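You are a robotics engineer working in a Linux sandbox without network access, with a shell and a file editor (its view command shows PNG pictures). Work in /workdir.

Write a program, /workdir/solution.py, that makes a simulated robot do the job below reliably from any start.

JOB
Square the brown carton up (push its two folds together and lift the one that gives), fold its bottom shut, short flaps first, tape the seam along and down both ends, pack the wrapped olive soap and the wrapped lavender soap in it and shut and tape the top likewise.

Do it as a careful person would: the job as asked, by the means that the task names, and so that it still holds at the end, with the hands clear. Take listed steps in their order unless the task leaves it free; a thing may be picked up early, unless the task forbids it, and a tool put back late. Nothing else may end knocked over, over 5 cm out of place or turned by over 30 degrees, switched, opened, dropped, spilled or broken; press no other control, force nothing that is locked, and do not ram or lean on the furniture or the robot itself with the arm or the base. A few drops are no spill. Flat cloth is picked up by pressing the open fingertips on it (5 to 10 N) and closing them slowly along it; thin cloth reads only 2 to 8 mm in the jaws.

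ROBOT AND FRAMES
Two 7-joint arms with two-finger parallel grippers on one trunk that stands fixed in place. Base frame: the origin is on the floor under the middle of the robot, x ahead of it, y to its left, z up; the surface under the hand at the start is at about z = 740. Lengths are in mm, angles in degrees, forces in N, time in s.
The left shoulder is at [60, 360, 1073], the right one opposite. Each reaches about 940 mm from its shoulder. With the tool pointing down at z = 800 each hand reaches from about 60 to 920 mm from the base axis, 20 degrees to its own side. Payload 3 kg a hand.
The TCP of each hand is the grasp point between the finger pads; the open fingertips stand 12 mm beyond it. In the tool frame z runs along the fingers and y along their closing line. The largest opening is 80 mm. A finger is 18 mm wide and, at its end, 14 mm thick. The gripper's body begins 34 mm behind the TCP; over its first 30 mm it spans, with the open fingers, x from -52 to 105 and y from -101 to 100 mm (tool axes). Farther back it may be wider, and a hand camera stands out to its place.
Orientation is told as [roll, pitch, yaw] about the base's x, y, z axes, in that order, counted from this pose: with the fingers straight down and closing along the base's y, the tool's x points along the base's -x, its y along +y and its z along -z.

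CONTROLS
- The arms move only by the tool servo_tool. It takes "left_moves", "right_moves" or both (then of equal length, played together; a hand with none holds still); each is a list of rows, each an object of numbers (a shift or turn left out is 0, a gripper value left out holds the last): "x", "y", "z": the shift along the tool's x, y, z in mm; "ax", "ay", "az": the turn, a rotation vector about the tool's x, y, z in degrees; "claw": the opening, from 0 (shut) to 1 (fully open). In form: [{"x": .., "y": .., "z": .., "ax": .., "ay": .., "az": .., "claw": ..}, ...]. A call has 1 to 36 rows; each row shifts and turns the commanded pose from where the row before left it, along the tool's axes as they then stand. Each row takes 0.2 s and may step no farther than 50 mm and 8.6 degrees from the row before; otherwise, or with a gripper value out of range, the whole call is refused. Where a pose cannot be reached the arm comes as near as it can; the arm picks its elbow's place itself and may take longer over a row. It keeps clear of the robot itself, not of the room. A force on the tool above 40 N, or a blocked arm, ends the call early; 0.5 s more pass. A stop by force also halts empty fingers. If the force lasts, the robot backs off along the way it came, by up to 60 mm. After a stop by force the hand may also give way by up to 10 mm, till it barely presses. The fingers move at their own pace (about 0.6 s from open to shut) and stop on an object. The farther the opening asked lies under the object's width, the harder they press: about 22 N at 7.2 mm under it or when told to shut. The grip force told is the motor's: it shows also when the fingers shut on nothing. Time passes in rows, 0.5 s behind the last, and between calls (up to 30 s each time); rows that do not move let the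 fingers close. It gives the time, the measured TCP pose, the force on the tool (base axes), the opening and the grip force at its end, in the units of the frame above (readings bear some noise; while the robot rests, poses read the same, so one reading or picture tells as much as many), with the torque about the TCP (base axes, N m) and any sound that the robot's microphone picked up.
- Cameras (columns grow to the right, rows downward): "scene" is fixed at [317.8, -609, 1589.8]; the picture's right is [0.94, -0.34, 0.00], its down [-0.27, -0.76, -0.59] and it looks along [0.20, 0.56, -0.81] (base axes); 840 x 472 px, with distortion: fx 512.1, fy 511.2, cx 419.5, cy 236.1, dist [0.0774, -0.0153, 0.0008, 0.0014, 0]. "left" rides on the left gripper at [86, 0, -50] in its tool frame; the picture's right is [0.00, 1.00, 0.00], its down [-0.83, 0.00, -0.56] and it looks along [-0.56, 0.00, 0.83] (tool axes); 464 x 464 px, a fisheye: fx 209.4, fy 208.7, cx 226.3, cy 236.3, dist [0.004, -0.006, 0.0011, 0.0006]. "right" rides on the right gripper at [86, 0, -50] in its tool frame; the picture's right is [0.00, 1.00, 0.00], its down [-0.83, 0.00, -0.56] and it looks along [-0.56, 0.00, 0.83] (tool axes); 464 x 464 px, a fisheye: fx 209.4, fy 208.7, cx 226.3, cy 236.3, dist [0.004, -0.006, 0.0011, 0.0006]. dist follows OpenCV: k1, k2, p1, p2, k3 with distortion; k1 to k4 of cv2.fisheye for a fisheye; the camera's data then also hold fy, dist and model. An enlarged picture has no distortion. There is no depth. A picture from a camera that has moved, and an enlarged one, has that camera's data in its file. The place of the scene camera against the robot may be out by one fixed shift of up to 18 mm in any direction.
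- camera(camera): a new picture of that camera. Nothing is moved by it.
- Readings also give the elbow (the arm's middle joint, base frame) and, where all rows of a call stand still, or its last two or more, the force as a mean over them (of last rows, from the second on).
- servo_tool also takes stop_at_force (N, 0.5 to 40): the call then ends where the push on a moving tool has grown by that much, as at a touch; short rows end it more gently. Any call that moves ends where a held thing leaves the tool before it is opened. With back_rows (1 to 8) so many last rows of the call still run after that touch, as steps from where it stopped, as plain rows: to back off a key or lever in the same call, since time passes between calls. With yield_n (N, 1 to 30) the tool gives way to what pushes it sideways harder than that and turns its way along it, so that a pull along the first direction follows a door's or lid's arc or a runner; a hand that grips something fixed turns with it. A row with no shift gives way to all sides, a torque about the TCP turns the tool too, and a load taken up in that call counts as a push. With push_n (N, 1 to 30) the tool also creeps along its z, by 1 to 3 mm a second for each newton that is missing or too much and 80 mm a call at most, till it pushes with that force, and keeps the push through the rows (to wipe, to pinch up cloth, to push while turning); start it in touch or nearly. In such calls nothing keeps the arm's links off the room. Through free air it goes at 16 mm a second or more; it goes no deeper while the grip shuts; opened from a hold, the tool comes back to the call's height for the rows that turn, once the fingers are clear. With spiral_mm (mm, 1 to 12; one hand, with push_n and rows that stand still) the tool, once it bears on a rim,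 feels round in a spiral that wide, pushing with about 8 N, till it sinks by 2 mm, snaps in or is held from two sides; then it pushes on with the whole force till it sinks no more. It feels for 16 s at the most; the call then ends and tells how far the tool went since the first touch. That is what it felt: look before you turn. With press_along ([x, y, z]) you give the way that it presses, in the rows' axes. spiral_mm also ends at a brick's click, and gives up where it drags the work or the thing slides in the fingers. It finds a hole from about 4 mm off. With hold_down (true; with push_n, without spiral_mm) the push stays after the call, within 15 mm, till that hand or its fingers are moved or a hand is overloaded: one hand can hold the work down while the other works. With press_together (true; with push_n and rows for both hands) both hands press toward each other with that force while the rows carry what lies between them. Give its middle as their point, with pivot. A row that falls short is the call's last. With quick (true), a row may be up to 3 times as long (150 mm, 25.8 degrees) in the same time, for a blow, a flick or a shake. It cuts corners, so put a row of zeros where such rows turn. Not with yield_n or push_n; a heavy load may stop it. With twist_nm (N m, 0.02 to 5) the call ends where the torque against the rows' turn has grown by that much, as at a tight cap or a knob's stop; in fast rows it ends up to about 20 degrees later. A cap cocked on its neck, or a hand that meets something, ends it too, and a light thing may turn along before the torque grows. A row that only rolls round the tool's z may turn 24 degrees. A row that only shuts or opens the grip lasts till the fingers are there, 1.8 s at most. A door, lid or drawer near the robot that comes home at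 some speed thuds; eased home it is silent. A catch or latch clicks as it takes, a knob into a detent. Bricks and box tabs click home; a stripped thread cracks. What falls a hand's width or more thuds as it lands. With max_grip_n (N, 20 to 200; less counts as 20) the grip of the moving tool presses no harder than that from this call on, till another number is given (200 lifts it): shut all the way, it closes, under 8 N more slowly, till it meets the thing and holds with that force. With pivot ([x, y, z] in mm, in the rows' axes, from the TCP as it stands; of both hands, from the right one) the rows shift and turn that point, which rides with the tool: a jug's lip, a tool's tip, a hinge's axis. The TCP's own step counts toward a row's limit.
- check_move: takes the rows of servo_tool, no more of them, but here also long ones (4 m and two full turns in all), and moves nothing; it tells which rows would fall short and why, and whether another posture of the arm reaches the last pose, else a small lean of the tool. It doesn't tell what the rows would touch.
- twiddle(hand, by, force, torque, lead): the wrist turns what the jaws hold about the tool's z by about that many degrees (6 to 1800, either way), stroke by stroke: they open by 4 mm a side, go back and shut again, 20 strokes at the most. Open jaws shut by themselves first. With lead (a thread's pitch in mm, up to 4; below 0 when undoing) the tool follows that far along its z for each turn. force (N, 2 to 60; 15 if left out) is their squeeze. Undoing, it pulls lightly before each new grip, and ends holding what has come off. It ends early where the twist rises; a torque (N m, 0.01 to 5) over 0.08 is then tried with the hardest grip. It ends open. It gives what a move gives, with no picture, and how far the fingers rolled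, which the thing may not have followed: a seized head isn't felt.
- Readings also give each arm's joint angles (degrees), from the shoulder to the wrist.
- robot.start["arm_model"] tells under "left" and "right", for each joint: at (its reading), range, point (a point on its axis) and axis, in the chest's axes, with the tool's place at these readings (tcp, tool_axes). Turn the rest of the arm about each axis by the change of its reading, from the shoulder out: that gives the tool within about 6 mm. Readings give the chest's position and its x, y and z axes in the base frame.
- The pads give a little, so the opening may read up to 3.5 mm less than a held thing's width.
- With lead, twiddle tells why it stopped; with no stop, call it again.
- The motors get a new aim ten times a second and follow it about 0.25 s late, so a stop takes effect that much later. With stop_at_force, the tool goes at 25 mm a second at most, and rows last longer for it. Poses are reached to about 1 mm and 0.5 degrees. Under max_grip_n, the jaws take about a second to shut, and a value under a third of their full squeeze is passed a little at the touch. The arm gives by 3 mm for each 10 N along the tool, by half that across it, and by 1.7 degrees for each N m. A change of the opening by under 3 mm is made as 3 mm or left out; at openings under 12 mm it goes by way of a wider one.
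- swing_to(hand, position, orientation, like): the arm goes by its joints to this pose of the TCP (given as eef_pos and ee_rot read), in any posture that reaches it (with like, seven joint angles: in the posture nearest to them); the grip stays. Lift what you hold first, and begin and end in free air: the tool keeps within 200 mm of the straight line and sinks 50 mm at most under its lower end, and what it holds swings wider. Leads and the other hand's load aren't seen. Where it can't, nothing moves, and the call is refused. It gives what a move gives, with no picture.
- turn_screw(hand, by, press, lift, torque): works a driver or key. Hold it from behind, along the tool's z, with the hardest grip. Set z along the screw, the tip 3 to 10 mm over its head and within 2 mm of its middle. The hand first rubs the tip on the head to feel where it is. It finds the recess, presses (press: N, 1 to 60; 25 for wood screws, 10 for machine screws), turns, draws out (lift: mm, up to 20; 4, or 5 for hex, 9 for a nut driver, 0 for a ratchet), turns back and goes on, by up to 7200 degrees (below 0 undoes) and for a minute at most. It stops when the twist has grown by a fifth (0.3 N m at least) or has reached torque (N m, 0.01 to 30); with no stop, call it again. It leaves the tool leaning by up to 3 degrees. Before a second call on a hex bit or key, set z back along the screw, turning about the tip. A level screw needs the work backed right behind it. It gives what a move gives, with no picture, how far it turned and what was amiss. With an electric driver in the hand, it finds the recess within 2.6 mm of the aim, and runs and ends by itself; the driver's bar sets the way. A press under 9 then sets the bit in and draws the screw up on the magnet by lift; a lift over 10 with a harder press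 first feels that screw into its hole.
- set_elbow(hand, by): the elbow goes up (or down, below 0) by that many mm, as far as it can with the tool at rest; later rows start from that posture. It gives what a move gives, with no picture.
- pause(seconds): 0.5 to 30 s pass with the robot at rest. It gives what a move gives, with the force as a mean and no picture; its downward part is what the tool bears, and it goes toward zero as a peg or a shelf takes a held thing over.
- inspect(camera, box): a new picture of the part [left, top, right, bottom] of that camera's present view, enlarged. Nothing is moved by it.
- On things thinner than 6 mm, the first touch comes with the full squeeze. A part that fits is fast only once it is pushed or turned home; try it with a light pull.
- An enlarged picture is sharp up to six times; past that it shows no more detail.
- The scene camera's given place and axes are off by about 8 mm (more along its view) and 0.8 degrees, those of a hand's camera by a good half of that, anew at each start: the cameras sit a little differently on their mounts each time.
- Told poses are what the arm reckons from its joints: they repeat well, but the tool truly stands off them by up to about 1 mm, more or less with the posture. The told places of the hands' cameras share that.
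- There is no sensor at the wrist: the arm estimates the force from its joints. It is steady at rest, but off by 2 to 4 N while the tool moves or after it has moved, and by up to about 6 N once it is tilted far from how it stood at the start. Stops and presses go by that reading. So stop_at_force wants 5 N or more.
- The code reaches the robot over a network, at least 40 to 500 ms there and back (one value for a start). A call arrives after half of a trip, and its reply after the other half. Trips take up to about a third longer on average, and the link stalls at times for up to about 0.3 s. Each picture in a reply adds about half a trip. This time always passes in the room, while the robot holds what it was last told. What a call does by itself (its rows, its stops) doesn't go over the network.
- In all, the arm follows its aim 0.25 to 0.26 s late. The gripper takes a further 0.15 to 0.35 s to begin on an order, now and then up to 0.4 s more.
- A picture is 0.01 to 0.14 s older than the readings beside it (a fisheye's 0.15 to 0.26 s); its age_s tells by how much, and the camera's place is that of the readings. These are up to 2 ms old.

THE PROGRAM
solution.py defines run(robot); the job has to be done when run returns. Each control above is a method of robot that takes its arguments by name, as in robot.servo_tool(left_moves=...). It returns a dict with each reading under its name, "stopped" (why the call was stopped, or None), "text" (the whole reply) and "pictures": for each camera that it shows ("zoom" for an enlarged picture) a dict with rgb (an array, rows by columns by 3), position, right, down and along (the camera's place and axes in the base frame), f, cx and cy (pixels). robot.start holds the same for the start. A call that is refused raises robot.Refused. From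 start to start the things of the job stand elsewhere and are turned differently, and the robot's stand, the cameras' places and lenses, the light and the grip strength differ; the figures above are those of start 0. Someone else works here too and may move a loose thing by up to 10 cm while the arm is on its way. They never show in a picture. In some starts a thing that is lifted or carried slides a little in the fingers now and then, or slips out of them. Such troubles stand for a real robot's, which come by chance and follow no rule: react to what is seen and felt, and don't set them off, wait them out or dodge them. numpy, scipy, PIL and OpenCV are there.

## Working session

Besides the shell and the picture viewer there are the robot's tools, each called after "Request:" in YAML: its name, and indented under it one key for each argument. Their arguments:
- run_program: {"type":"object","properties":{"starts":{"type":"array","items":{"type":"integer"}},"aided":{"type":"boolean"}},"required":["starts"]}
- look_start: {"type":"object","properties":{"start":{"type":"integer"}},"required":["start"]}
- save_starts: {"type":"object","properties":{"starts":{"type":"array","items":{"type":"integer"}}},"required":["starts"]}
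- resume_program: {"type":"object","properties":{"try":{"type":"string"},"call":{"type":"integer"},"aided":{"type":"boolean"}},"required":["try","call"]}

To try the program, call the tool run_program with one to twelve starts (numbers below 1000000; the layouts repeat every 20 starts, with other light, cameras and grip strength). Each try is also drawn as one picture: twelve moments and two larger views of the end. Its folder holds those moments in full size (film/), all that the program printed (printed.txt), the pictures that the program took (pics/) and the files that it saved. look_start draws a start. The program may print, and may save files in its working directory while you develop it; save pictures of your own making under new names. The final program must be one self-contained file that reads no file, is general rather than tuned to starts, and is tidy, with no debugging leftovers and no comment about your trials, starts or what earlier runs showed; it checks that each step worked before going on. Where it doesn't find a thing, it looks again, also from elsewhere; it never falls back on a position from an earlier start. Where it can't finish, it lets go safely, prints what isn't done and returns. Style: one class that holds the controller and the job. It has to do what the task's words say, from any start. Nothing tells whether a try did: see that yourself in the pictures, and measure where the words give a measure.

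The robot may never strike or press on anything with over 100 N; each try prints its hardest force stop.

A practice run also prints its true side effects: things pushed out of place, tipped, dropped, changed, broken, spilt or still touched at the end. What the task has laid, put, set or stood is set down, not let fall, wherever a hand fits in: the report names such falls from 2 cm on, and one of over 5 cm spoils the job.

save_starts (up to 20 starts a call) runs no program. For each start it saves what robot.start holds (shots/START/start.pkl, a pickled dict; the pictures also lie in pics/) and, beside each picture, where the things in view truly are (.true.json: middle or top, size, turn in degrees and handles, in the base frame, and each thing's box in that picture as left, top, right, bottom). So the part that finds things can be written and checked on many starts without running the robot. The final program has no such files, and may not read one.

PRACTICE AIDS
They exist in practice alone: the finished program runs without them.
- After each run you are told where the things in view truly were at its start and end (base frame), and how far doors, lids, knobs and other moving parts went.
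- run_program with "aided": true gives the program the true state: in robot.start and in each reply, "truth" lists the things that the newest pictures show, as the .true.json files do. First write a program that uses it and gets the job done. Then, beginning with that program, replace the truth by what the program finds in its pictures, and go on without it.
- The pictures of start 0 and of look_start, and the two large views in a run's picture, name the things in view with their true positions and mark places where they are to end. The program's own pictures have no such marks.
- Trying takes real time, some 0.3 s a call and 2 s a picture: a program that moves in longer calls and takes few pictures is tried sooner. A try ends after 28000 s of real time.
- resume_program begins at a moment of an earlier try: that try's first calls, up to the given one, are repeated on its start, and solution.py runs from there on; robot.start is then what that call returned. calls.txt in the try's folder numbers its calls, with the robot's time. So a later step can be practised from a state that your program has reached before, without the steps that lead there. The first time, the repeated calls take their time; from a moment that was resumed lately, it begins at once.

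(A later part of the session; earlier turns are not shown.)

```bash
cd /workdir; ls; wc -l src/*.py; cat src/a_head.py
```

```text
dev
pics
runs
shots
solution.py
src
start0
tmp
  229 src/a_head.py
  298 src/b_ctl.py
  168 src/c_survey.py
  118 src/d_square.py
  120 src/e_shut.py
  141 src/f_tape.py
   62 src/g_pack.py
   28 src/z_tail.py
 1164 total
"""Square up a flat carton, shut and tape its bottom, pack two soaps, shut and tape its top.

Lengths are in mm, angles in degrees, forces in N. A pose is a pair (position, rotation matrix).
A thing's place is (x, y, yaw). The hand cameras do all the seeing.
"""
import itertools
import math
import re

import cv2
import numpy as np
from scipy.optimize import least_squares, minimize
from scipy.spatial.transform import Rotation

X, Y, Z = np.eye(3)
TOOL_DOWN = np.diag([-1.0, 1.0, -1.0])
HANDS = {'left': 1, 'right': -1}
SHOULDERS = {'left': (60, 360), 'right': (60, -360)}
TABLE = 740.0
FINGERTIP = (0, 0, 12)

# The carton: outer half length and half width, crease to crease height, length of a flap.
HALF_LENGTH, HALF_WIDTH, HEIGHT, FLAP = 113.0, 78.0, 101.0, 76.0
LONG_WALL, END_WALL = 220.0, 150.0
SOAP = (120.0, 52.0, 40.0)
# In the tape gun's frame: where it is held, and the middle of its roller. The hand leans back over the
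# handle: that lengthens the pads' bite on it and leaves the gun next to no room to droop.
GUN_GRIP, GUN_ROLLER, GUN_LEAN = (-40.0, -17.0, 30.0), (141.3, -50.3, 26.0), 17.0

# Colours as (log red/green, log blue/green), counted from those of the table top.
COLOURS = {'table': (0.0, 0.0), 'grey': (0.15, 0.14), 'floor': (0.26, 0.04), 'card': (0.34, -0.18),
           'olive': (-0.37, -0.26), 'lavender': (0.49, 0.69), 'red': (1.05, -0.04), 'roll': (0.58, -0.6)}
CELL = 4.0
MAP_X, MAP_Y = np.arange(120, 1000, CELL), np.arange(-950, 750, CELL)


def vec(*values):
    return np.array(values, float)


def unit(v):
    return np.asarray(v, float) / np.linalg.norm(v)


def rot(axis, degrees):
    return Rotation.from_rotvec(unit(axis) * math.radians(degrees)).as_matrix()


def sin(degrees):
    return math.sin(math.radians(degrees))


def cos(degrees):
    return math.cos(math.radians(degrees))


def wrap(angle, period=360):
    return (angle + period / 2) % period - period / 2


def heading(v):
    return math.degrees(math.atan2(v[1], v[0]))


def angle_between(a, b):
    return math.degrees(Rotation.from_matrix(a.T @ b).magnitude())


def axes(z, x):
    """The rotation with this z axis and an x axis as near as can be to the one given."""
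    z = unit(z)
    x = unit(x - np.dot(x, z) * z)
    return np.column_stack([x, np.cross(z, x), z])


def down(yaw):
    return rot(Z, yaw) @ TOOL_DOWN


def wrist_yaw(hand, rotation):
    """The yaw of a hand whose fingers point down, counted within the turn that its wrist can make."""
    return wrap(heading(-rotation[:, 0]) + 60 * HANDS[hand]) - 60 * HANDS[hand]


def leaning(hand, degrees):
    """Fingers closing along x, the camera on the hand's own side, the wrist leaning out to that side."""
    return rot(X, -HANDS[hand] * degrees) @ down(-90 * HANDS[hand])


def level(roll):
    """Fingers pointing to the robot's left, the camera rolled by this much from the top toward the front."""
    return rot(Y, roll) @ axes(Y, Z)


def raised(pose, height):
    return pose[0] + Z * height, pose[1]


def tip(point, rotation, offset=FINGERTIP):
    """The pose that puts this point of the tool on that point of the room."""
    return point - rotation @ vec(*offset), rotation


def stretched(hand, point, rotation):
    """The fingertips on this point, the wrist leaning back toward the shoulder as far as the reach asks."""
    out = vec(*point[:2] - SHOULDERS[hand], 0)
    return tip(point, rot(np.cross(out, Z), np.clip((np.linalg.norm(out) - 760) / 3.5, 0, 20)) @ rotation)


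def placed(place, points, z=TABLE):
    """Points given in a thing's own frame, in the base frame."""
    c, s = cos(place[2]), sin(place[2])
    return np.asarray(points, float) @ vec((c, s, 0), (-s, c, 0), (0, 0, 1)) + vec(place[0], place[1], z)


def block(xs, ys, zs):
    return vec(*itertools.product(xs, ys, zs))


def disc(x, y, radius, zs):
    return vec(*((x + radius * cos(a), y + radius * sin(a), z) for a in range(0, 360, 15) for z in zs))


def flat_shape(place):
    """The flat carton about its middle; x runs from the fold of the lower layer to the one that lifts."""
    return [placed(place, block((-186, 186), (-51, 51), (1, 10))),
            placed(place, block((-182, 182), (-126, 126), (2, 11)))]


def tube_shape(place):
    """The carton lying on a long wall, about that wall's middle; place[3] is the end walls' angle."""
    x, z = END_WALL * cos(place[3]), 6 + END_WALL * sin(place[3])
    corners = ((-HALF_LENGTH, 0), (HALF_LENGTH, 0), (x - HALF_LENGTH, z), (x + HALF_LENGTH, z))
    return [placed(place, [(a, y, b) for a, b in corners for y in (-125, 125)])]


def standing_shape(place, rim, long_angle, short_angle, skew):
    """The standing carton, x along its seam, its upper flaps folded inward and its end walls askew by these angles."""
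    parts = [block((-HALF_LENGTH, HALF_LENGTH), (-HALF_WIDTH, HALF_WIDTH), (TABLE - rim, 1))]
    for side in (-1, 1):
        parts.append(vec(*((x, side * (HALF_WIDTH - 1 - r * sin(long_angle)), r * cos(long_angle))
                           for x in (-107, 107) for r in (0, FLAP))))
        parts.append(vec(*((side * (HALF_LENGTH - 1 - r * sin(short_angle)), y, r * cos(short_angle) - 4)
                           for y in (-72, 72) for r in (0, FLAP))))
    shear = vec((1, 0, 0), (sin(skew), cos(skew), 0), (0, 0, 1))
    return [placed(place, part @ shear, rim) for part in parts]


def soap_shape(place, width=SOAP[1], height=SOAP[2], foot=TABLE):
    """The band of a soap's wrapper and its two coloured ends."""
    return [placed(place, block(span, (-width / 2, width / 2), (0, height)), foot)
            for span in ((-31, 31), (-SOAP[0] / 2, -31), (31, SOAP[0] / 2))]


def gun_shape(place):
    """The tape gun's roll, hub and handle, and the tape on its way to the roller."""
    tape = [(u, v, z) for u, v in ((82, 35), (131, -56)) for z in (2, 50)]
    return [placed(place, part) for part in (disc(36, 10, 52.5, (2, 50)), disc(36, 10, 30, (50, 57)),
                                             block((-153, -27), (-28, -6), (17, 41)), tape)]


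def pixels(view, points):
    """Where points of the room fall in a fisheye picture."""
    local = (np.asarray(points, float) - view['position']) @ view['axes']
    r = np.hypot(local[..., 0], local[..., 1]) + 1e-9
    t = np.arctan2(r, local[..., 2])
    k = view['dist']
    gain = t * (1 + t ** 2 * (k[0] + t ** 2 * (k[1] + t ** 2 * (k[2] + t ** 2 * k[3])))) / r
    return local[..., :2] * gain[..., None] * view['focal'] + view['centre']


def sample(view, points, layer):
    """A layer of the picture at a grid of points, and which of them the picture shows."""
    uv = pixels(view, points).astype(np.float32)
    shown = (np.linalg.norm(uv - view['centre'], axis=-1) < 218) & (uv[..., 1] < view['centre'][1] + 52)
    return cv2.remap(view[layer], uv[..., 0], uv[..., 1], cv2.INTER_LINEAR), shown


def likeness(chroma, names):
    """From -1 to 1: how much nearer each pixel is to one of these colours than to any other."""
    gaps = {name: np.linalg.norm(chroma - vec(*colour), axis=-1) for name, colour in COLOURS.items()}
    own = np.min([gaps[name] for name in names], axis=0)
    other = np.min([gap for name, gap in gaps.items() if name not in names], axis=0)
    return np.clip((other - own) / 0.15, -1, 1)


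def map_points(z):
    return np.stack(np.broadcast_arrays(MAP_X[:, None], MAP_Y[None, :], float(z)), axis=-1)


def cells(points):
    """Points of the room as (column, row) of the table's map."""
    points = np.asarray(points, float)
    return np.rint(np.stack([points[..., 1] - MAP_Y[0], points[..., 0] - MAP_X[0]], -1) / CELL).astype(np.int32)


def footprint(parts):
    """The cells of the map that these convex parts cover."""
    mask = np.zeros((len(MAP_X), len(MAP_Y)), np.uint8)
    for part in parts:
        cv2.fillConvexPoly(mask, cv2.convexHull(cells(part)), 1)
    return mask


def depth(mask):
    """How far each cell lies within a mask; below zero outside it."""
    return CELL * (cv2.distanceTransform(mask, cv2.DIST_L2, 5) - cv2.distanceTransform(1 - mask, cv2.DIST_L2, 5))


def room(field, place, xs, ys):
    """The least value of a map over a rectangle in a thing's own frame."""
    grid = np.stack(np.meshgrid(np.linspace(*xs, 12), np.linspace(*ys, 12), [0]), -1).reshape(-1, 3)
    column, row = cells(placed(place, grid)).T
    return field[row.clip(0, len(MAP_X) - 1), column.clip(0, len(MAP_Y) - 1)].min()


def blobs(mask):
    """The connected patches of a mask over the map, largest first, each as an array of (x, y)."""
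    count, labels, stats, _ = cv2.connectedComponentsWithStats(mask.astype(np.uint8))
    order = sorted(range(1, count), key=lambda k: -stats[k, cv2.CC_STAT_AREA])[:6]
    return [np.argwhere(labels == k) * CELL + (MAP_X[0], MAP_Y[0]) for k in order]


def long_axis(points):
    """The place of the smallest rectangle round these points, its length and its width."""
    (x, y), (a, b), turn = cv2.minAreaRect(points.astype(np.float32))
    return vec(x, y, turn if a > b else turn + 90), max(a, b), min(a, b)
```

```bash
cd /workdir; cat src/b_ctl.py
```

```text
class Packer:
    """Drives the two arms and does the job; a step that cannot be done raises RuntimeError."""

    def __init__(self, robot):
        self.robot = robot
        self.state = dict(robot.start)
        self.aim = {hand: self.pose(hand) for hand in HANDS}
        self.heard = []
        self.mount = {hand: np.zeros(6) for hand in HANDS}
        self.table_colour = {}
        self.ground = self.fixtures = self.obstacles = self.spot = self.sweep = None
        self.carton = self.gun = self.gun_home = None
        self.soaps = {}
        self.rim = TABLE + FLAP + HEIGHT
        self.skew = self.gun_slip = 0.0

    # ---- moving ----

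    def call(self, control, **arguments):
        reply = getattr(self.robot, control)(**arguments)
        self.state.update(reply)
        for line in reply['text'].splitlines():
            if 'heard' in line:
                self.heard += re.findall(r'\b(?:rip|snap)\b', line)
        dbg_reply(self, control, reply)  #D
        return reply

    def pose(self, hand):
        turn = Rotation.from_euler('xyz', self.state[hand + '_ee_rot'], degrees=True).as_matrix()
        return vec(*self.state[hand + '_eef_pos']), turn @ TOOL_DOWN

    def force(self, hand):
        return vec(*self.state[hand + '_wrist_force'])

    def width(self, hand):
        return self.state[hand + '_width']

    def move(self, left=None, right=None, step=35, loaded=False, opening=None, again=True, **options):
        """Take one hand or both through lists of poses; tells whether they got through unstopped.

        The arms give under load, so a loaded move goes on from the last aim and not from the measured pose.
        A jolt may trip the force limit, so after such a stop the rest of the way is tried once more, slowly.
        """
        ways = {hand: way for hand, way in (('left', left), ('right', right)) if way}
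        if not loaded:
            self.aim.update({hand: self.pose(hand) for hand in ways})
        tracks = {hand: [self.aim[hand]] for hand in ways}
        for goals in zip(*ways.values()):
            legs = [(track, *track[-1], *goal) for track, goal in zip(tracks.values(), goals)]
            count = max(math.ceil(max(np.linalg.norm(q - p) / step, angle_between(a, b) / 7, 1))
                        for _, p, a, q, b in legs)
            for track, p, a, q, b in legs:
                turn = Rotation.from_matrix(a.T @ b).as_rotvec()
                track += [(p + (q - p) * k / count, a @ Rotation.from_rotvec(turn * k / count).as_matrix())
                          for k in range(1, count + 1)]
        for first in range(0, len(next(iter(tracks.values()))) - 1, 36):
            parts = {hand: track[first:first + 37] for hand, track in tracks.items()}
            moves = {hand + '_moves': self.rows(part, opening) for hand, part in parts.items()}
            reply = self.call('servo_tool', **moves, **options)
            if reply['stopped'] or 'out of reach' in reply['text']:
                self.aim.update({hand: self.pose(hand) for hand in ways})
                jolt = re.search(r'row (\d+).*passed its limit', reply['stopped'] or '')
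                if not jolt or not again or 'stop_at_force' in options:
                    return False
                rest = {hand: track[first + int(jolt[1]) - 1:] for hand, track in tracks.items()}
                return self.move(**rest, step=min(step, 6), opening=opening, again=False, **options)
            self.aim.update({hand: part[-1] for hand, part in parts.items()})
        return True

    @staticmethod
    def rows(track, opening):
        rows = []
        for (p, a), (q, b) in zip(track, track[1:]):
            steps = (*a.T @ (q - p), *Rotation.from_matrix(a.T @ b).as_rotvec(degrees=True))
            rows.append(dict(zip(('x', 'y', 'z', 'ax', 'ay', 'az'), map(float, steps))))
            if opening is not None:
                rows[-1]['claw'] = opening / 80
        return rows

    def go(self, hand, *way, **options):
        self.need(self.move(**{hand: way}, **options), f'the {hand} hand does not get through')

    def both(self, pairs, **options):
        self.need(self.move(*zip(*pairs), **options), 'the hands do not get through')

    def glide(self, hand, pose, **options):
        """Move a hand whose fingers point down, turning it the way round that its wrist allows."""
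        position, rotation = self.pose(hand)
        yaw = (wrist_yaw(hand, rotation) + wrist_yaw(hand, pose[1])) / 2
        return self.move(**{hand: [((position + pose[0]) / 2, down(yaw)), pose]}, **options)

    def swing(self, hand, pose, elbow_out=0):
        """Go through free air by the joints, into the posture with the elbow up, or that many degrees out."""
        side, bearing = HANDS[hand], heading(pose[0][:2] - SHOULDERS[hand])
        like = [-side * bearing - elbow_out, 15, elbow_out, 120, 0, 55, side * (wrist_yaw(hand, pose[1]) - bearing)]
        angles = Rotation.from_matrix(pose[1] @ TOOL_DOWN).as_euler('xyz', degrees=True)
        for _ in range(2):
            try:
                return not self.call('swing_to', hand=hand, position=pose[0].tolist(), orientation=angles.tolist(),
                                     like=like)['stopped']
            except self.robot.Refused:
                print('   REFUSED', hand, pose[0], str(__import__('sys').exc_info()[1])[:200]); dbg_q(self, 'q')  #D
                if not self.glide(hand, pose):
                    return False
        return True

    def feel(self, hand, *way, force, **options):
        """Move a hand till it meets something; tells whether it did."""
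        through = self.move(**{hand: way}, stop_at_force=force, **options)
        self.need(through or self.state['stopped'], f'the {hand} hand cannot reach')
        return not through

    def shifted(self, hand, *shift):
        position, rotation = self.pose(hand)
        return position + vec(*shift), rotation

    def jaws(self, opening, *hands):
        self.call('servo_tool', **{hand + '_moves': [{'claw': opening / 80}, {}, {}] for hand in hands})

    @staticmethod
    def need(condition, trouble):
        if not condition:
            raise RuntimeError(trouble)

    # ---- seeing ----

    def look(self, *hands):
        """A view from each of these hands' cameras, taken at rest."""
        self.call('pause', seconds=0.5)
        return [self.view(hand, self.call('camera', camera=hand)['pictures'][hand]) for hand in hands]

    def view(self, hand, picture):
        smooth = cv2.GaussianBlur(picture['rgb'].astype(np.float32), (0, 0), 0.7) + 2
        chroma = np.log(smooth[..., ::2] / smooth[..., 1:2])
        if hand not in self.table_colour:
            middle = chroma[40:280, 80:390].reshape(-1, 2)
            colour = np.median(middle[middle[:, 0] < -0.06], axis=0)
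            for _ in range(4):
                colour = np.median(middle[np.linalg.norm(middle - colour, axis=1) < 0.1], axis=0)
            self.table_colour[hand] = colour
        told = np.column_stack([picture['right'], picture['down'], picture['along']])
        view = {'hand': hand, 'told': (vec(*picture['position']), Rotation.from_matrix(told).as_matrix()),
                'focal': vec(picture['f'], picture['fy']), 'centre': vec(picture['cx'], picture['cy']),
                'dist': vec(*picture['dist']), 'chroma': chroma - self.table_colour[hand],
                'grey': cv2.cvtColor(picture['rgb'], cv2.COLOR_RGB2GRAY)}
        return self.mounted(view, self.mount[hand])

    @staticmethod
    def mounted(view, error):
        """The view with its camera shifted and turned on its mount by this much."""
        position, told = view['told']
        turn = Rotation.from_rotvec(np.radians(error[3:])).as_matrix()
        return dict(view, position=position + told @ error[:3], axes=told @ turn)

    def calibrate(self, views):
        """Find how each camera sits on its mount: rays to the same detail in two views must meet."""
        sift, found = cv2.SIFT_create(1500, contrastThreshold=0.02, enable_precise_upscale=True), []
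        for view in views:
            mask = np.zeros_like(view['grey'])
            cv2.circle(mask, tuple(int(c) for c in view['centre']), 210, 255, -1)
            mask[int(view['centre'][1]) + 50:] = 0
            points, marks = sift.detectAndCompute(view['grey'], mask)
            flat = (vec(*(point.pt for point in points)) - view['centre']) / view['focal']
            flat = cv2.fisheye.undistortPoints(flat[:, None], np.eye(3), view['dist'])[:, 0]
            rays = np.column_stack([flat, np.ones(len(flat))])
            found.append((rays / np.linalg.norm(rays, axis=1, keepdims=True), marks))
        pairs = []
        for i, j in itertools.combinations(range(len(views)), 2):
            good = [(a.queryIdx, a.trainIdx) for a, b in cv2.BFMatcher().knnMatch(found[i][1], found[j][1], k=2)
                    if a.distance < 0.75 * b.distance]
            if good:
                pairs.append((i, j, found[i][0][[a for a, _ in good]], found[j][0][[b for _, b in good]]))

        def misses(errors):
            cameras = [self.mounted(view, errors[:6] if view['hand'] == 'left' else errors[6:]) for view in views]
            result = []
            for i, j, first, second in pairs:
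                a, b = first @ cameras[i]['axes'].T, second @ cameras[j]['axes'].T
                base = unit(cameras[j]['position'] - cameras[i]['position'])
                across_a, across_b = np.cross(base, a), np.cross(base, b)
                result.append(210 * np.sum(across_a * b, 1) / np.sqrt(np.sum(across_a ** 2 + across_b ** 2, 1)))
            return np.concatenate(result)

        errors, spread = np.zeros(12), np.tile([4, 4, 4, 0.4, 0.4, 0.4], 2)
        for limit in (7, 1.5, 0.8):
            keep = np.abs(misses(errors)) < limit
            errors = least_squares(lambda e: np.concatenate([misses(e)[keep], 0.5 * e / spread]), errors,
                                   loss='soft_l1', f_scale=0.3, x_scale=spread).x
        print('calib', keep.sum(), len(keep), np.std(misses(errors)[keep]).round(2), errors.round(2).tolist())  #D
        self.need(keep.sum() > 40, 'the cameras see too little detail to be calibrated')
        self.mount = {'left': errors[:6], 'right': errors[6:]}
        return [self.mounted(view, self.mount[view['hand']]) for view in views]

    @staticmethod
    def fit(views, colours, shape, guess, steps, plain=0):
        """Move a shape (convex parts, the first few plain ones of other colours) till it best covers these colours.

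        Gives its parameters and a grade up to 1: the share of it that has the colour, less that of its surround.
        """
        guess, steps, frames = vec(*guess), vec(*steps), []
        corners = np.vstack(shape(guess))
        middle = (corners.min(0) + corners.max(0)) / 2
        radius = np.linalg.norm(corners - middle, axis=1).max() + 3 * steps[0]
        for view in views:
            facing = axes(middle - view['position'], view['axes'][:, 0])
            focal = 170 * np.linalg.norm(middle - view['position']) / radius
            grid = (np.arange(400) - 200) / focal
            rays = np.stack(np.broadcast_arrays(grid[None, :], grid[:, None], 1.0), -1) @ facing.T
            chroma, shown = sample(view, view['position'] + rays, 'chroma')
            frames.append((view['position'], facing, focal, (likeness(chroma, colours) * shown).astype(np.float32)))

        def outlines(values):
            parts = shape(values)
            for position, facing, focal, weight in frames:
                mask = np.zeros(weight.shape, np.uint8)
                for k in np.argsort([-np.linalg.norm(part.mean(0) - position) for part in parts]):
                    local = (parts[k] - position) @ facing
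                    uv = np.rint(16 * (local[:, :2] / np.maximum(local[:, 2:], 10) * focal + 200)).astype(np.int32)
                    cv2.fillConvexPoly(mask, cv2.convexHull(uv), int(k >= plain), shift=4)
                yield mask, weight

        def cost(values):
            return -sum(float(weight[mask > 0].sum()) for mask, weight in outlines(values))

        for scale in (1, 0.4, 0.15):
            simplex = np.vstack([guess, guess + np.diag(steps * scale)])
            guess = minimize(cost, guess, method='Nelder-Mead',
                             options={'initial_simplex': simplex, 'xatol': 0.1, 'fatol': 1e9}).x
        inside, around = [], []
        for mask, weight in outlines(guess):
            inside.append(weight[(mask > 0) & (weight != 0)] > 0)
            around.append(weight[(cv2.dilate(mask, np.ones((21, 21))) > cv2.dilate(mask, np.ones((7, 7))))] > 0)
        inside, around = np.concatenate(inside), np.concatenate(around)
        return guess, inside.mean() - around.mean() if len(inside) > 500 else 0.0

    @staticmethod
    def plan(views, colours, z):
        """For each cell of the map, at height z: how many views show these colours there, and how many see it."""
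        hits = seen = 0
        for view in views:
            chroma, shown = sample(view, map_points(z), 'chroma')
            hits, seen = hits + (shown & (likeness(chroma, colours) > 0)), seen + shown
        return hits, seen

    def patches(self, views, colours, z, bridge=1):
        """The patches that have these colours at height z in most of the views that see them."""
        hits, seen = self.plan(views, colours, z)
        mask = cv2.morphologyEx((hits > 0.6 * seen).astype(np.uint8), cv2.MORPH_OPEN, np.ones((2, 2)))
        return blobs(cv2.morphologyEx(mask, cv2.MORPH_CLOSE, np.ones((bridge, bridge))))

    def find_flat(self, views):
        """The flat carton's place; the slots between its upper flaps tell its two folds apart."""
        for patch in self.patches(views, ['card'], TABLE + 10, bridge=4)[:2]:
            guess, length, width = long_axis(patch)
            if length < 250 or width < 150:
                continue
            place, grade = self.fit(views, ['card'], flat_shape, guess, (12, 12, 5))
            if grade > 0.7:
                strip = np.stack(np.meshgrid(np.arange(-60, 61), np.r_[-115:-60, 60:115], [10]), -1)[:, :, 0]
                shade = 0
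                for view in views:
                    grey, shown = sample(view, placed(place, strip), 'grey')
                    shade = shade + (grey * shown).sum(0) / np.maximum(shown.sum(0), 1) * shown.all(1).mean()
                return place + vec(0, 0, 0 if shade[15:36].min() < shade[85:106].min() else 180)
        return None

    def find_soap(self, views, name, yaw=-60, foot=TABLE):
        """A soap's place, its yaw counted nearest to the one given, and the height that it lies with."""
        ends = self.patches(views, [name], foot + 30)
        for pair in itertools.combinations([end for end in ends[:4] if len(end) > 12], 2):
            a, b = (end.mean(0) for end in pair)
            if 70 < np.linalg.norm(a - b) < 115:
                guess, fits = (*(a + b) / 2, heading(a - b)), []
                for width, height, bonus in ((SOAP[1], SOAP[2], 0.03), (SOAP[2], SOAP[1], 0)):
                    place, grade = self.fit(views, [name], lambda p: soap_shape(p, width, height, foot), guess,
                                            (6, 6, 6), plain=1)
                    fits.append((grade + bonus, height, place))
                grade, height, place = max(fits, key=lambda f: f[:2])
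                if grade < 0.8: print(f'  {name} grades', np.round([f[0] * 100 for f in fits]))  #D
                if grade > 0.6:
                    return vec(*place[:2], yaw + wrap(place[2] - yaw, 180), height)
        return None

    def find_gun(self, views):
        """The tape gun's place, from the middle of its roll and the far end of its red handle."""
        for patch in self.patches(views, ['roll', 'red'], TABLE + 40, bridge=5)[:3]:
            gaps = np.linalg.norm(patch[:, None] - patch[::3], axis=2)
            roll = patch[(gaps < 52).sum(1).argmax()]
            handle = max(patch - roll, key=np.linalg.norm)
            if np.linalg.norm(handle) > 100:
                yaw = heading(-handle) - 8
                guess = (*placed((*roll, yaw), (-36, -10, 0))[:2], yaw)
                place, grade = self.fit(views, ['roll', 'red'], gun_shape, guess, (8, 8, 5))
                if grade < 0.8: print('  gun grade', grade)  #D
                if grade > 0.72:
                    return vec(*place[:2], wrap(place[2]))
        return None
```

```bash
cd /workdir; cat src/c_survey.py
```

```text
    # ---- finding the things and making room ----

    def overview(self, count=1):
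        """Views of the whole table from up to three places for each hand."""
        views = []
        for x, y, z, turn, lean in ((500, 240, 1160, 0, 0), (480, 230, 1090, 45, -12), (620, 300, 1120, 90, 28))[:count]:
            poses = [(vec(x, side * y - 40, z), rot(Z, side * (90 - turn)) @ leaning(hand, lean))
                     for hand, side in HANDS.items()]
            self.move(*([pose] for pose in poses), opening=80)
            views += self.look(*HANDS)
        return views

    def survey(self):
        views = [self.view(hand, self.robot.start['pictures'][hand]) for hand in HANDS]
        self.both([[self.shifted(hand, -30, 30 * side, 70) for hand, side in HANDS.items()]])
        views = self.calibrate(views + self.overview(3))[2:]
        for _ in range(3):
            self.carton, self.gun = self.find_flat(views), self.find_gun(views)
            self.soaps = {name: self.find_soap(views, name) for name in ('olive', 'lavender')}
            if all(thing is not None for thing in (self.carton, self.gun, *self.soaps.values())):
                break
            views = self.overview(3)
        else:
            raise RuntimeError('the carton, the tape gun and both soaps are not all to be seen')
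        self.gun_home = self.gun
        self.map_table(views)
        self.spot = self.choose_spot()
        self.sweep = [self.carton]
        for _ in range(3):
            self.sweep += list(self.route_flat(self.sweep[-1]))
        dbg_survey(self)  #D

    def map_table(self, views):
        """For each cell of the map: how far it lies within the table's edge, and how far from what must stay."""
        hits, seen = self.plan(views, ['table'], TABLE)
        bare = cv2.morphologyEx((hits > 0.4 * seen).astype(np.uint8), cv2.MORPH_OPEN, np.ones((4, 4)))
        free = blobs(bare)[0]
        front = np.percentile([free[free[:, 1] == y, 0].min() for y in np.unique(free[:, 1]) if abs(y) < 350], 25)
        side = np.median([free[free[:, 0] == x, 1].max() for x in np.unique(free[:, 0]) if front < x < front + 300])
        top = ((MAP_X[:, None] >= front) & (MAP_Y[None, :] <= side)).astype(np.uint8)
        gun = footprint([placed(self.gun, block((-153, 153), (-62, 62), [0]))])
        loose = footprint(flat_shape(self.carton) + [np.vstack(soap_shape(soap)) for soap in self.soaps.values()])
        covered = top & (1 - bare) & (1 - cv2.dilate(loose, np.ones((11, 11)))) & (1 - cv2.dilate(gun, np.ones((17, 17))))
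        fixed = cv2.morphologyEx(covered, cv2.MORPH_OPEN, np.ones((6, 6)))
        self.ground, self.fixtures, self.obstacles = depth(top), depth(1 - fixed), depth(1 - (fixed | gun))
        print('table front', front, 'left', side)  #D

    def choose_spot(self):
        """Where to work: on the table, with room for the gun, and placed and turned so that the right arm can tape."""
        def merit(place):
            square = (*place[:2], 0)
            lack = min(room(self.ground, square, (-113, 113), (-113, 250)) - 20,
                       room(self.fixtures, place, (-130, 195), (-120, 80)) - 15,
                       room(self.fixtures, square, (-130, 130), (-470, 130)) - 15, 0)
            return 10 * lack - 0.3 * abs(place[0] - 560) - 0.3 * abs(place[1] - 70) - max(0, 650 - sum(place[:2]))

        return max((vec(x, y, np.interp(x, (480, 560), (14, 4))) for x in range(450, 661, 10) for y in range(0, 201, 10)),
                   key=merit)

    def choose_parking(self, name, packing):
        """A place for this soap: out of the way of the work, and where the tilted left hand can take it to pack it.

        The first must hold till the soap is packed, the second only when it is.
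        """
        soap = self.soaps[name][:3]
        others = [part for key, place in self.soaps.items() if key != name for part in soap_shape(place)]
        zones = (((-140, 140), (-280, 140)), ((-55, 55), (0, 290)), ((-260, 260), (-60, 60)))
        parts = [placed(self.spot, block(xs, ys, [0])) for xs, ys in zones]
        parts += [np.vstack(flat_shape(place)) for place in self.sweep]
        idle, beside = depth(1 - footprint(parts)), depth(1 - footprint(others))
        around = depth(1 - footprint([placed(self.carton if packing else self.spot, block((-115, 115), (-127, 127), [0]))]))

        def merit(place):
            wrist = placed(place, (150, 0, 0))[:2]
            reach, wrist_reach = np.linalg.norm(vec(place[:2], wrist) - SHOULDERS['left'], axis=1)
            lack = min(room(self.ground, place, (-60, 60), (-26, 26)) - 12, room(beside, place, (-60, 60), (-55, 55)) - 10,
                       room(self.obstacles, place, (-130, 70), (-105, 105)) - 25, 740 - reach, reach - 345, 0)
            in_the_way = min(room(idle, place, (-60, 60), (-26, 26)) - 10, 0)
            awkward = min(room(around, place, (-130, 180), (-90, 90)) - 10, 770 - wrist_reach, wrist_reach - reach - 40,
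                          room(self.obstacles, place, (0, 180), (-105, 105)) - 25, wrist[1] - self.spot[1] - 210, 0)
            lack += awkward if packing else in_the_way + max(awkward, -10) / 2
            return 20 * lack - 0.3 * np.linalg.norm(place[:2] - soap[:2]) + 160 * np.array_equal(place[:2], soap[:2])

        choices = [vec(x, y, yaw) for x in range(380, 800, 15) for y in range(200, 520, 10) for yaw in (-90, -40, 0)]
        self.last_merit = max(map(merit, choices))  #D
        choices += [soap + (0, 0, turn) for turn in (-180, 0, 180) if -160 < soap[2] + turn < 45]
        return max(choices, key=merit)

    def hover(self, hand, place, ahead=0):
        self.swing(hand, (placed(place, (ahead, 0, 220)), rot(Z, place[2]) @ rot(Y, 15) @ TOOL_DOWN))

    def search(self, hand, find, last, ahead=0):
        """Hold the hand over a thing and find it there; if it is gone, look over the table and try again."""
        for _ in range(6):
            if last is not None:
                self.hover(hand, last, ahead)
                found = find(self.look(hand))
                if found is not None and np.linalg.norm(found[:2] - last[:2]) < 20:
                    return found
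                last = found
            if last is None:
                self.rise()
                last = find(self.overview(2))
        raise RuntimeError('a thing cannot be found any more')

    def rise(self):
        self.move(*([self.shifted(hand, 0, 0, max(1, 1060 - self.pose(hand)[0][2]))] for hand in HANDS), step=25)

    def see_soap(self, name):
        last = self.soaps[name]
        self.soaps[name] = self.search('left', lambda views: self.find_soap(views, name, np.clip(last[2], -70, -45)), last)
        print(name, self.soaps[name], dbg_true(f'wrapped {name} soap'))  #D

    def soap_grip(self, name, place, tilt, foot=TABLE):
        """The left hand across the soap's width. A tilt raises the camera's side, and the grip lies toward that side."""
        return placed(place, (-0.8 * tilt, 0, self.soaps[name][3] - 7), foot), rot(Z, place[2]) @ rot(Y, tilt) @ TOOL_DOWN

    def pick_soap(self, name, tilt):
        """Take a soap up from where it was last seen; tells whether the hand holds it."""
        soap = self.soaps[name]
        grip = self.soap_grip(name, soap, tilt)
        self.swing('left', raised(grip, 200), elbow_out=0.7 * tilt)
        self.go('left', raised(grip, 30), opening=70)
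        if not self.feel('left', grip, force=10, step=5):
            self.jaws(0, 'left')
            if abs(self.width('left') - (SOAP[1] + SOAP[2] - soap[3])) < 6:
                if self.move(left=[raised(grip, 50)], step=15) and self.width('left') > 30:
                    return True
        self.let_go('left', 70, 100)
        return False

    def let_go(self, hand, opening, rise):
        self.jaws(opening, hand)
        self.go(hand, self.shifted(hand, 0, 0, rise), step=20)

    def set_soap(self, name, place, tilt):
        """Set the soap that the left hand holds down on the table."""
        grip = self.soap_grip(name, place, tilt)
        if self.glide('left', raised(grip, 50), step=25) and self.move(left=[raised(grip, 12)], step=15):
            self.feel('left', raised(grip, -1), force=8, step=4)
        if self.width('left') > 30:
            self.soaps[name][:3] = place[:3]
        self.let_go('left', 70, 110)

    def park_soap(self, name, packing=False):
        """Move a soap aside unless it lies well; the hand ends over it."""
        for _ in range(6):
            self.see_soap(name)
            soap, goal = self.soaps[name], self.choose_parking(name, packing)
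            print('park', name, soap, goal)  #D
            if np.array_equal(goal[:2], soap[:2]):
                soap[:3] = goal
                return
            if self.pick_soap(name, 0):
                self.set_soap(name, goal, 0)
        raise RuntimeError(f'the {name} soap cannot be set aside')

    def park_soaps(self):
        """Set the soaps aside, the one with more room for the fingers first."""
        def finger_room(name):
            other = next(place for key, place in self.soaps.items() if key != name)
            fingers = placed(self.soaps[name], ((0, -45, 0), (0, 45, 0)))
            body = placed(other, block(np.linspace(-60, 60, 9), (-26, 26), [0]))
            return np.linalg.norm(fingers[:, None] - body, axis=2).min()

        for name in sorted(self.soaps, key=finger_room, reverse=True):
            self.park_soap(name)
```

```bash
cd /workdir; cat src/f_tape.py; cat src/z_tail.py
```

```text
    # ---- handling the tape gun ----

    def gun_grip(self, place, height=0):
        return placed(place, GUN_GRIP) + Z * height, down(place[2]) @ rot(Y, -GUN_LEAN)

    def holds_gun(self):
        return 17 < self.width('right') < 28

    def see_gun(self):
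        self.gun = self.search('right', self.find_gun, self.gun, ahead=70)
        print('gun', self.gun, dbg_true('red tape gun'))  #D

    def pick_gun(self):
        self.go('right', self.gun_grip(self.gun, 70), opening=56)
        self.need(not self.feel('right', self.gun_grip(self.gun), force=12, step=5), 'the gun is not where it was')
        self.jaws(0, 'right')
        print('grip', self.state['right_grip_force'])  #D
        self.need(self.holds_gun(), 'the fingers miss the gun')
        self.gun_slip = 0.0

    def roller(self, along, height, lean, across=0, tilt=0):
        """The gun's roller by the carton, its handle leaning toward the robot and tilted to the left."""
        offset = TOOL_DOWN @ (vec(*GUN_ROLLER) - GUN_GRIP + X * self.gun_slip)
        position, rotation = tip(self.at(along, across, height), rot(Z, self.carton[2]) @ rot(X, -tilt) @ level(-lean), offset)
        return position, rotation @ rot(Y, -GUN_LEAN)

    def standing_up(self):
        """Poses that raise the gun's handle beside the carton; the roller stays just over the table."""
        return [self.roller(along + across * sin(self.carton[2]), TABLE + 46 - self.rim, 0, across, tilt)
                for along, across, tilt in ((0, -450, 90), (10, -380, 55), (40, -250, 30))]

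    def lying_beside(self):
        """The gun's place before it is stood up."""
        yaw = self.carton[2] - 90
        return vec(*placed((*self.standing_up()[0][0][:2], yaw), -vec(*GUN_GRIP))[:2], yaw)

    def carry_gun(self, start, turn_at, goal):
        """Carry the gun level: just over the table where the way is free, else over everything."""
        way = np.vstack([np.linspace(a, b, 8) for a, b in itertools.pairwise(
            (start, vec(*turn_at[:2], start[2]), vec(*turn_at[:2], goal[2]), goal))])
        free = np.minimum(self.fixtures, depth(1 - footprint(standing_shape(self.carton, self.rim, 0, 0, 0))))
        height = 20 if min(room(free, place, (-153, 153), (-62, 62)) for place in way) > 0 else 290
        print('carry', start, goal, height)  #D
        self.go('right', *[self.gun_grip(place, height) for place in way[[0, 7, 11, 15, 23]]], self.gun_grip(goal, 20),
                step=20)

    def lay_gun(self, start):
        self.carry_gun(start, self.gun_home, self.gun_home)
        self.feel('right', self.gun_grip(self.gun_home, -1), force=10, step=5)
        self.let_go('right', 56, 150)
        self.gun = self.gun_home

    def return_gun(self):
        """See that the gun lies where it was found, wherever it is now."""
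        self.swing('left', (vec(450, 380, 1100), TOOL_DOWN))
        for _ in range(4):
            if self.holds_gun():
                self.go('right', raised(self.standing_up()[-1], 290), *self.standing_up()[::-1], step=25)
                self.lay_gun(self.lying_beside())
            self.see_gun()
            if np.abs(self.gun - self.gun_home).max() < 12:
                return
            self.pick_gun()
            self.lay_gun(self.gun)
        raise RuntimeError('the tape gun does not get back to its place')

    # ---- taping ----

    def holding(self, along, across, height):
        """The left fingertips astride the seam."""
        return tip(self.at(along, across, height), rot(Z, self.carton[2]) @ rot(Y, -5) @ TOOL_DOWN)

    def hold_flaps(self, along, height):
        self.go('left', self.holding(along, 0, height), opening=58)
        self.go('left', self.holding(along, 0, 2), step=8)
        self.go('left', *[self.aim['left']] * 6, loaded=True, push_n=18, hold_down=True)

    def roll(self, points, lean, step, rips=0):
        """Take the roller through these points by the seam; the tape must be heard to come off the roll."""
        self.heard.clear()
        self.go('right', *[self.roller(along, height, lean) for along, height in points], step=step, loaded=True)
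        dbg_gun(self, f'rolled to {points[-1]}')  #D
        self.need(self.heard.count('rip') >= rips, 'the tape does not take hold')

    def roll_tape(self):
        """Roll tape up the far end, along the seam and down the near end, and cut it there."""
        grip = self.width('right')
        self.go('right', self.roller(145, -68, 0, -110, 25), self.roller(145, -68, 0), step=20)
        dbg_q(self, 'q'); dbg_gun(self, 'start')  #D
        self.roll(((130, -68), (112, -68)), 0, 3)
        self.roll(((105, -6), (113, 20), (104, 20)), 0, 4, rips=2)
        self.need(self.feel('right', self.roller(104, 0, 0), force=7, step=1.5, loaded=True),
                  'the roller does not meet the carton')
        self.gun_slip += self.pose('right')[0][2] - self.roller(104, 13.5, 0)[0][2]
        dbg_gun(self, f'touch {self.gun_slip:.1f}')  #D
        self.roll(((104, 11), (20, 11)), 0, 8, rips=1)
        self.need(self.width('right') < grip + 2, 'the roller is caught')
        self.go('left', self.holding(-85, 0, 30), self.holding(-85, 190, 70), step=20)
        self.go('left', self.holding(70, 190, 70))
        self.roll(((-30, 11), (-100, 11)), 10, 10, rips=2)
        self.go('right', *[self.roller(-100, 11.5, lean) for lean in range(15, 61, 5)], step=20, loaded=True)
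        self.hold_flaps(70, 30)
        dbg_q(self, 'q')  #D
        self.roll(((-116, 11.5), (-124, 9), (-129, 2), (-127, -4), (-117, -3), (-113, -60)), 60, 4, rips=1)
        self.heard.clear()
        self.go('right', self.roller(-114, -57, 46), self.roller(-118, -56, 32), step=3, loaded=True)
        dbg_gun(self, 'blade')  #D
        self.go('right', self.roller(-150, -54, 32), step=8, loaded=True)
        dbg_gun(self, 'cut')  #D
        self.need('snap' in self.heard, 'the tape is not cut')

    def lay_tape(self):
        """Hold the long flaps down with the left hand and tape them with the right."""
        self.go('right', self.shifted('right', 0, -200, 0))
        self.swing('left', self.holding(-85, 0, 140), elbow_out=20)
        self.hold_flaps(-85, 70)
        dbg(self, 'held', 'right')  #D
        self.see_gun()
        self.pick_gun()
        self.carry_gun(self.gun, self.gun, self.lying_beside())
        self.go('right', *self.standing_up(), step=25)
        self.roll_tape()

    def withdraw_gun(self):
        self.go('right', self.roller(-155, -35, 15), self.roller(-140, -45, 10, -130, 15), *self.standing_up()[::-1], step=25)
        self.go('left', self.shifted('left', 0, 0, 120), step=25)
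        self.lay_gun(self.lying_beside())

    def tape(self):
        def start_again():
            self.persist(self.return_gun)
            self.see_standing(60, 90)

        self.persist(self.lay_tape, start_again, tries=8)
        try:
            self.withdraw_gun()
        except RuntimeError:
            self.rise()
        self.persist(self.return_gun)
        self.need(self.see_standing(90, 90) > 75, 'the tape does not hold the flaps')
    # ---- the job ----

    def persist(self, step, recover=None, tries=4):
        """Do a step; where it fails, take the hands up, take stock with recover and try again."""
        for left in reversed(range(tries)):
            try:
                return step()
            except RuntimeError as trouble:
                if not left:
                    raise
                print(f'Trying again, as {trouble}.')
                self.rise()
                if recover:
                    recover()

    def work(self):
        steps = [self.survey, self.park_soaps, self.slide_flat, self.square_up, self.stand_on_top,
                 self.steer, self.spread_long_flaps, self.fold_short_flaps,
                 self.fold_long_flaps, self.tape, self.turn_over, self.pack,
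                 self.fold_short_flaps, self.fold_long_flaps, self.tape]
        steps = dbg_steps(self, steps)  #D
        for step in steps:
            step()
            dbg_save(self, step)  #D


def run(robot):
    Packer(robot).work()
```

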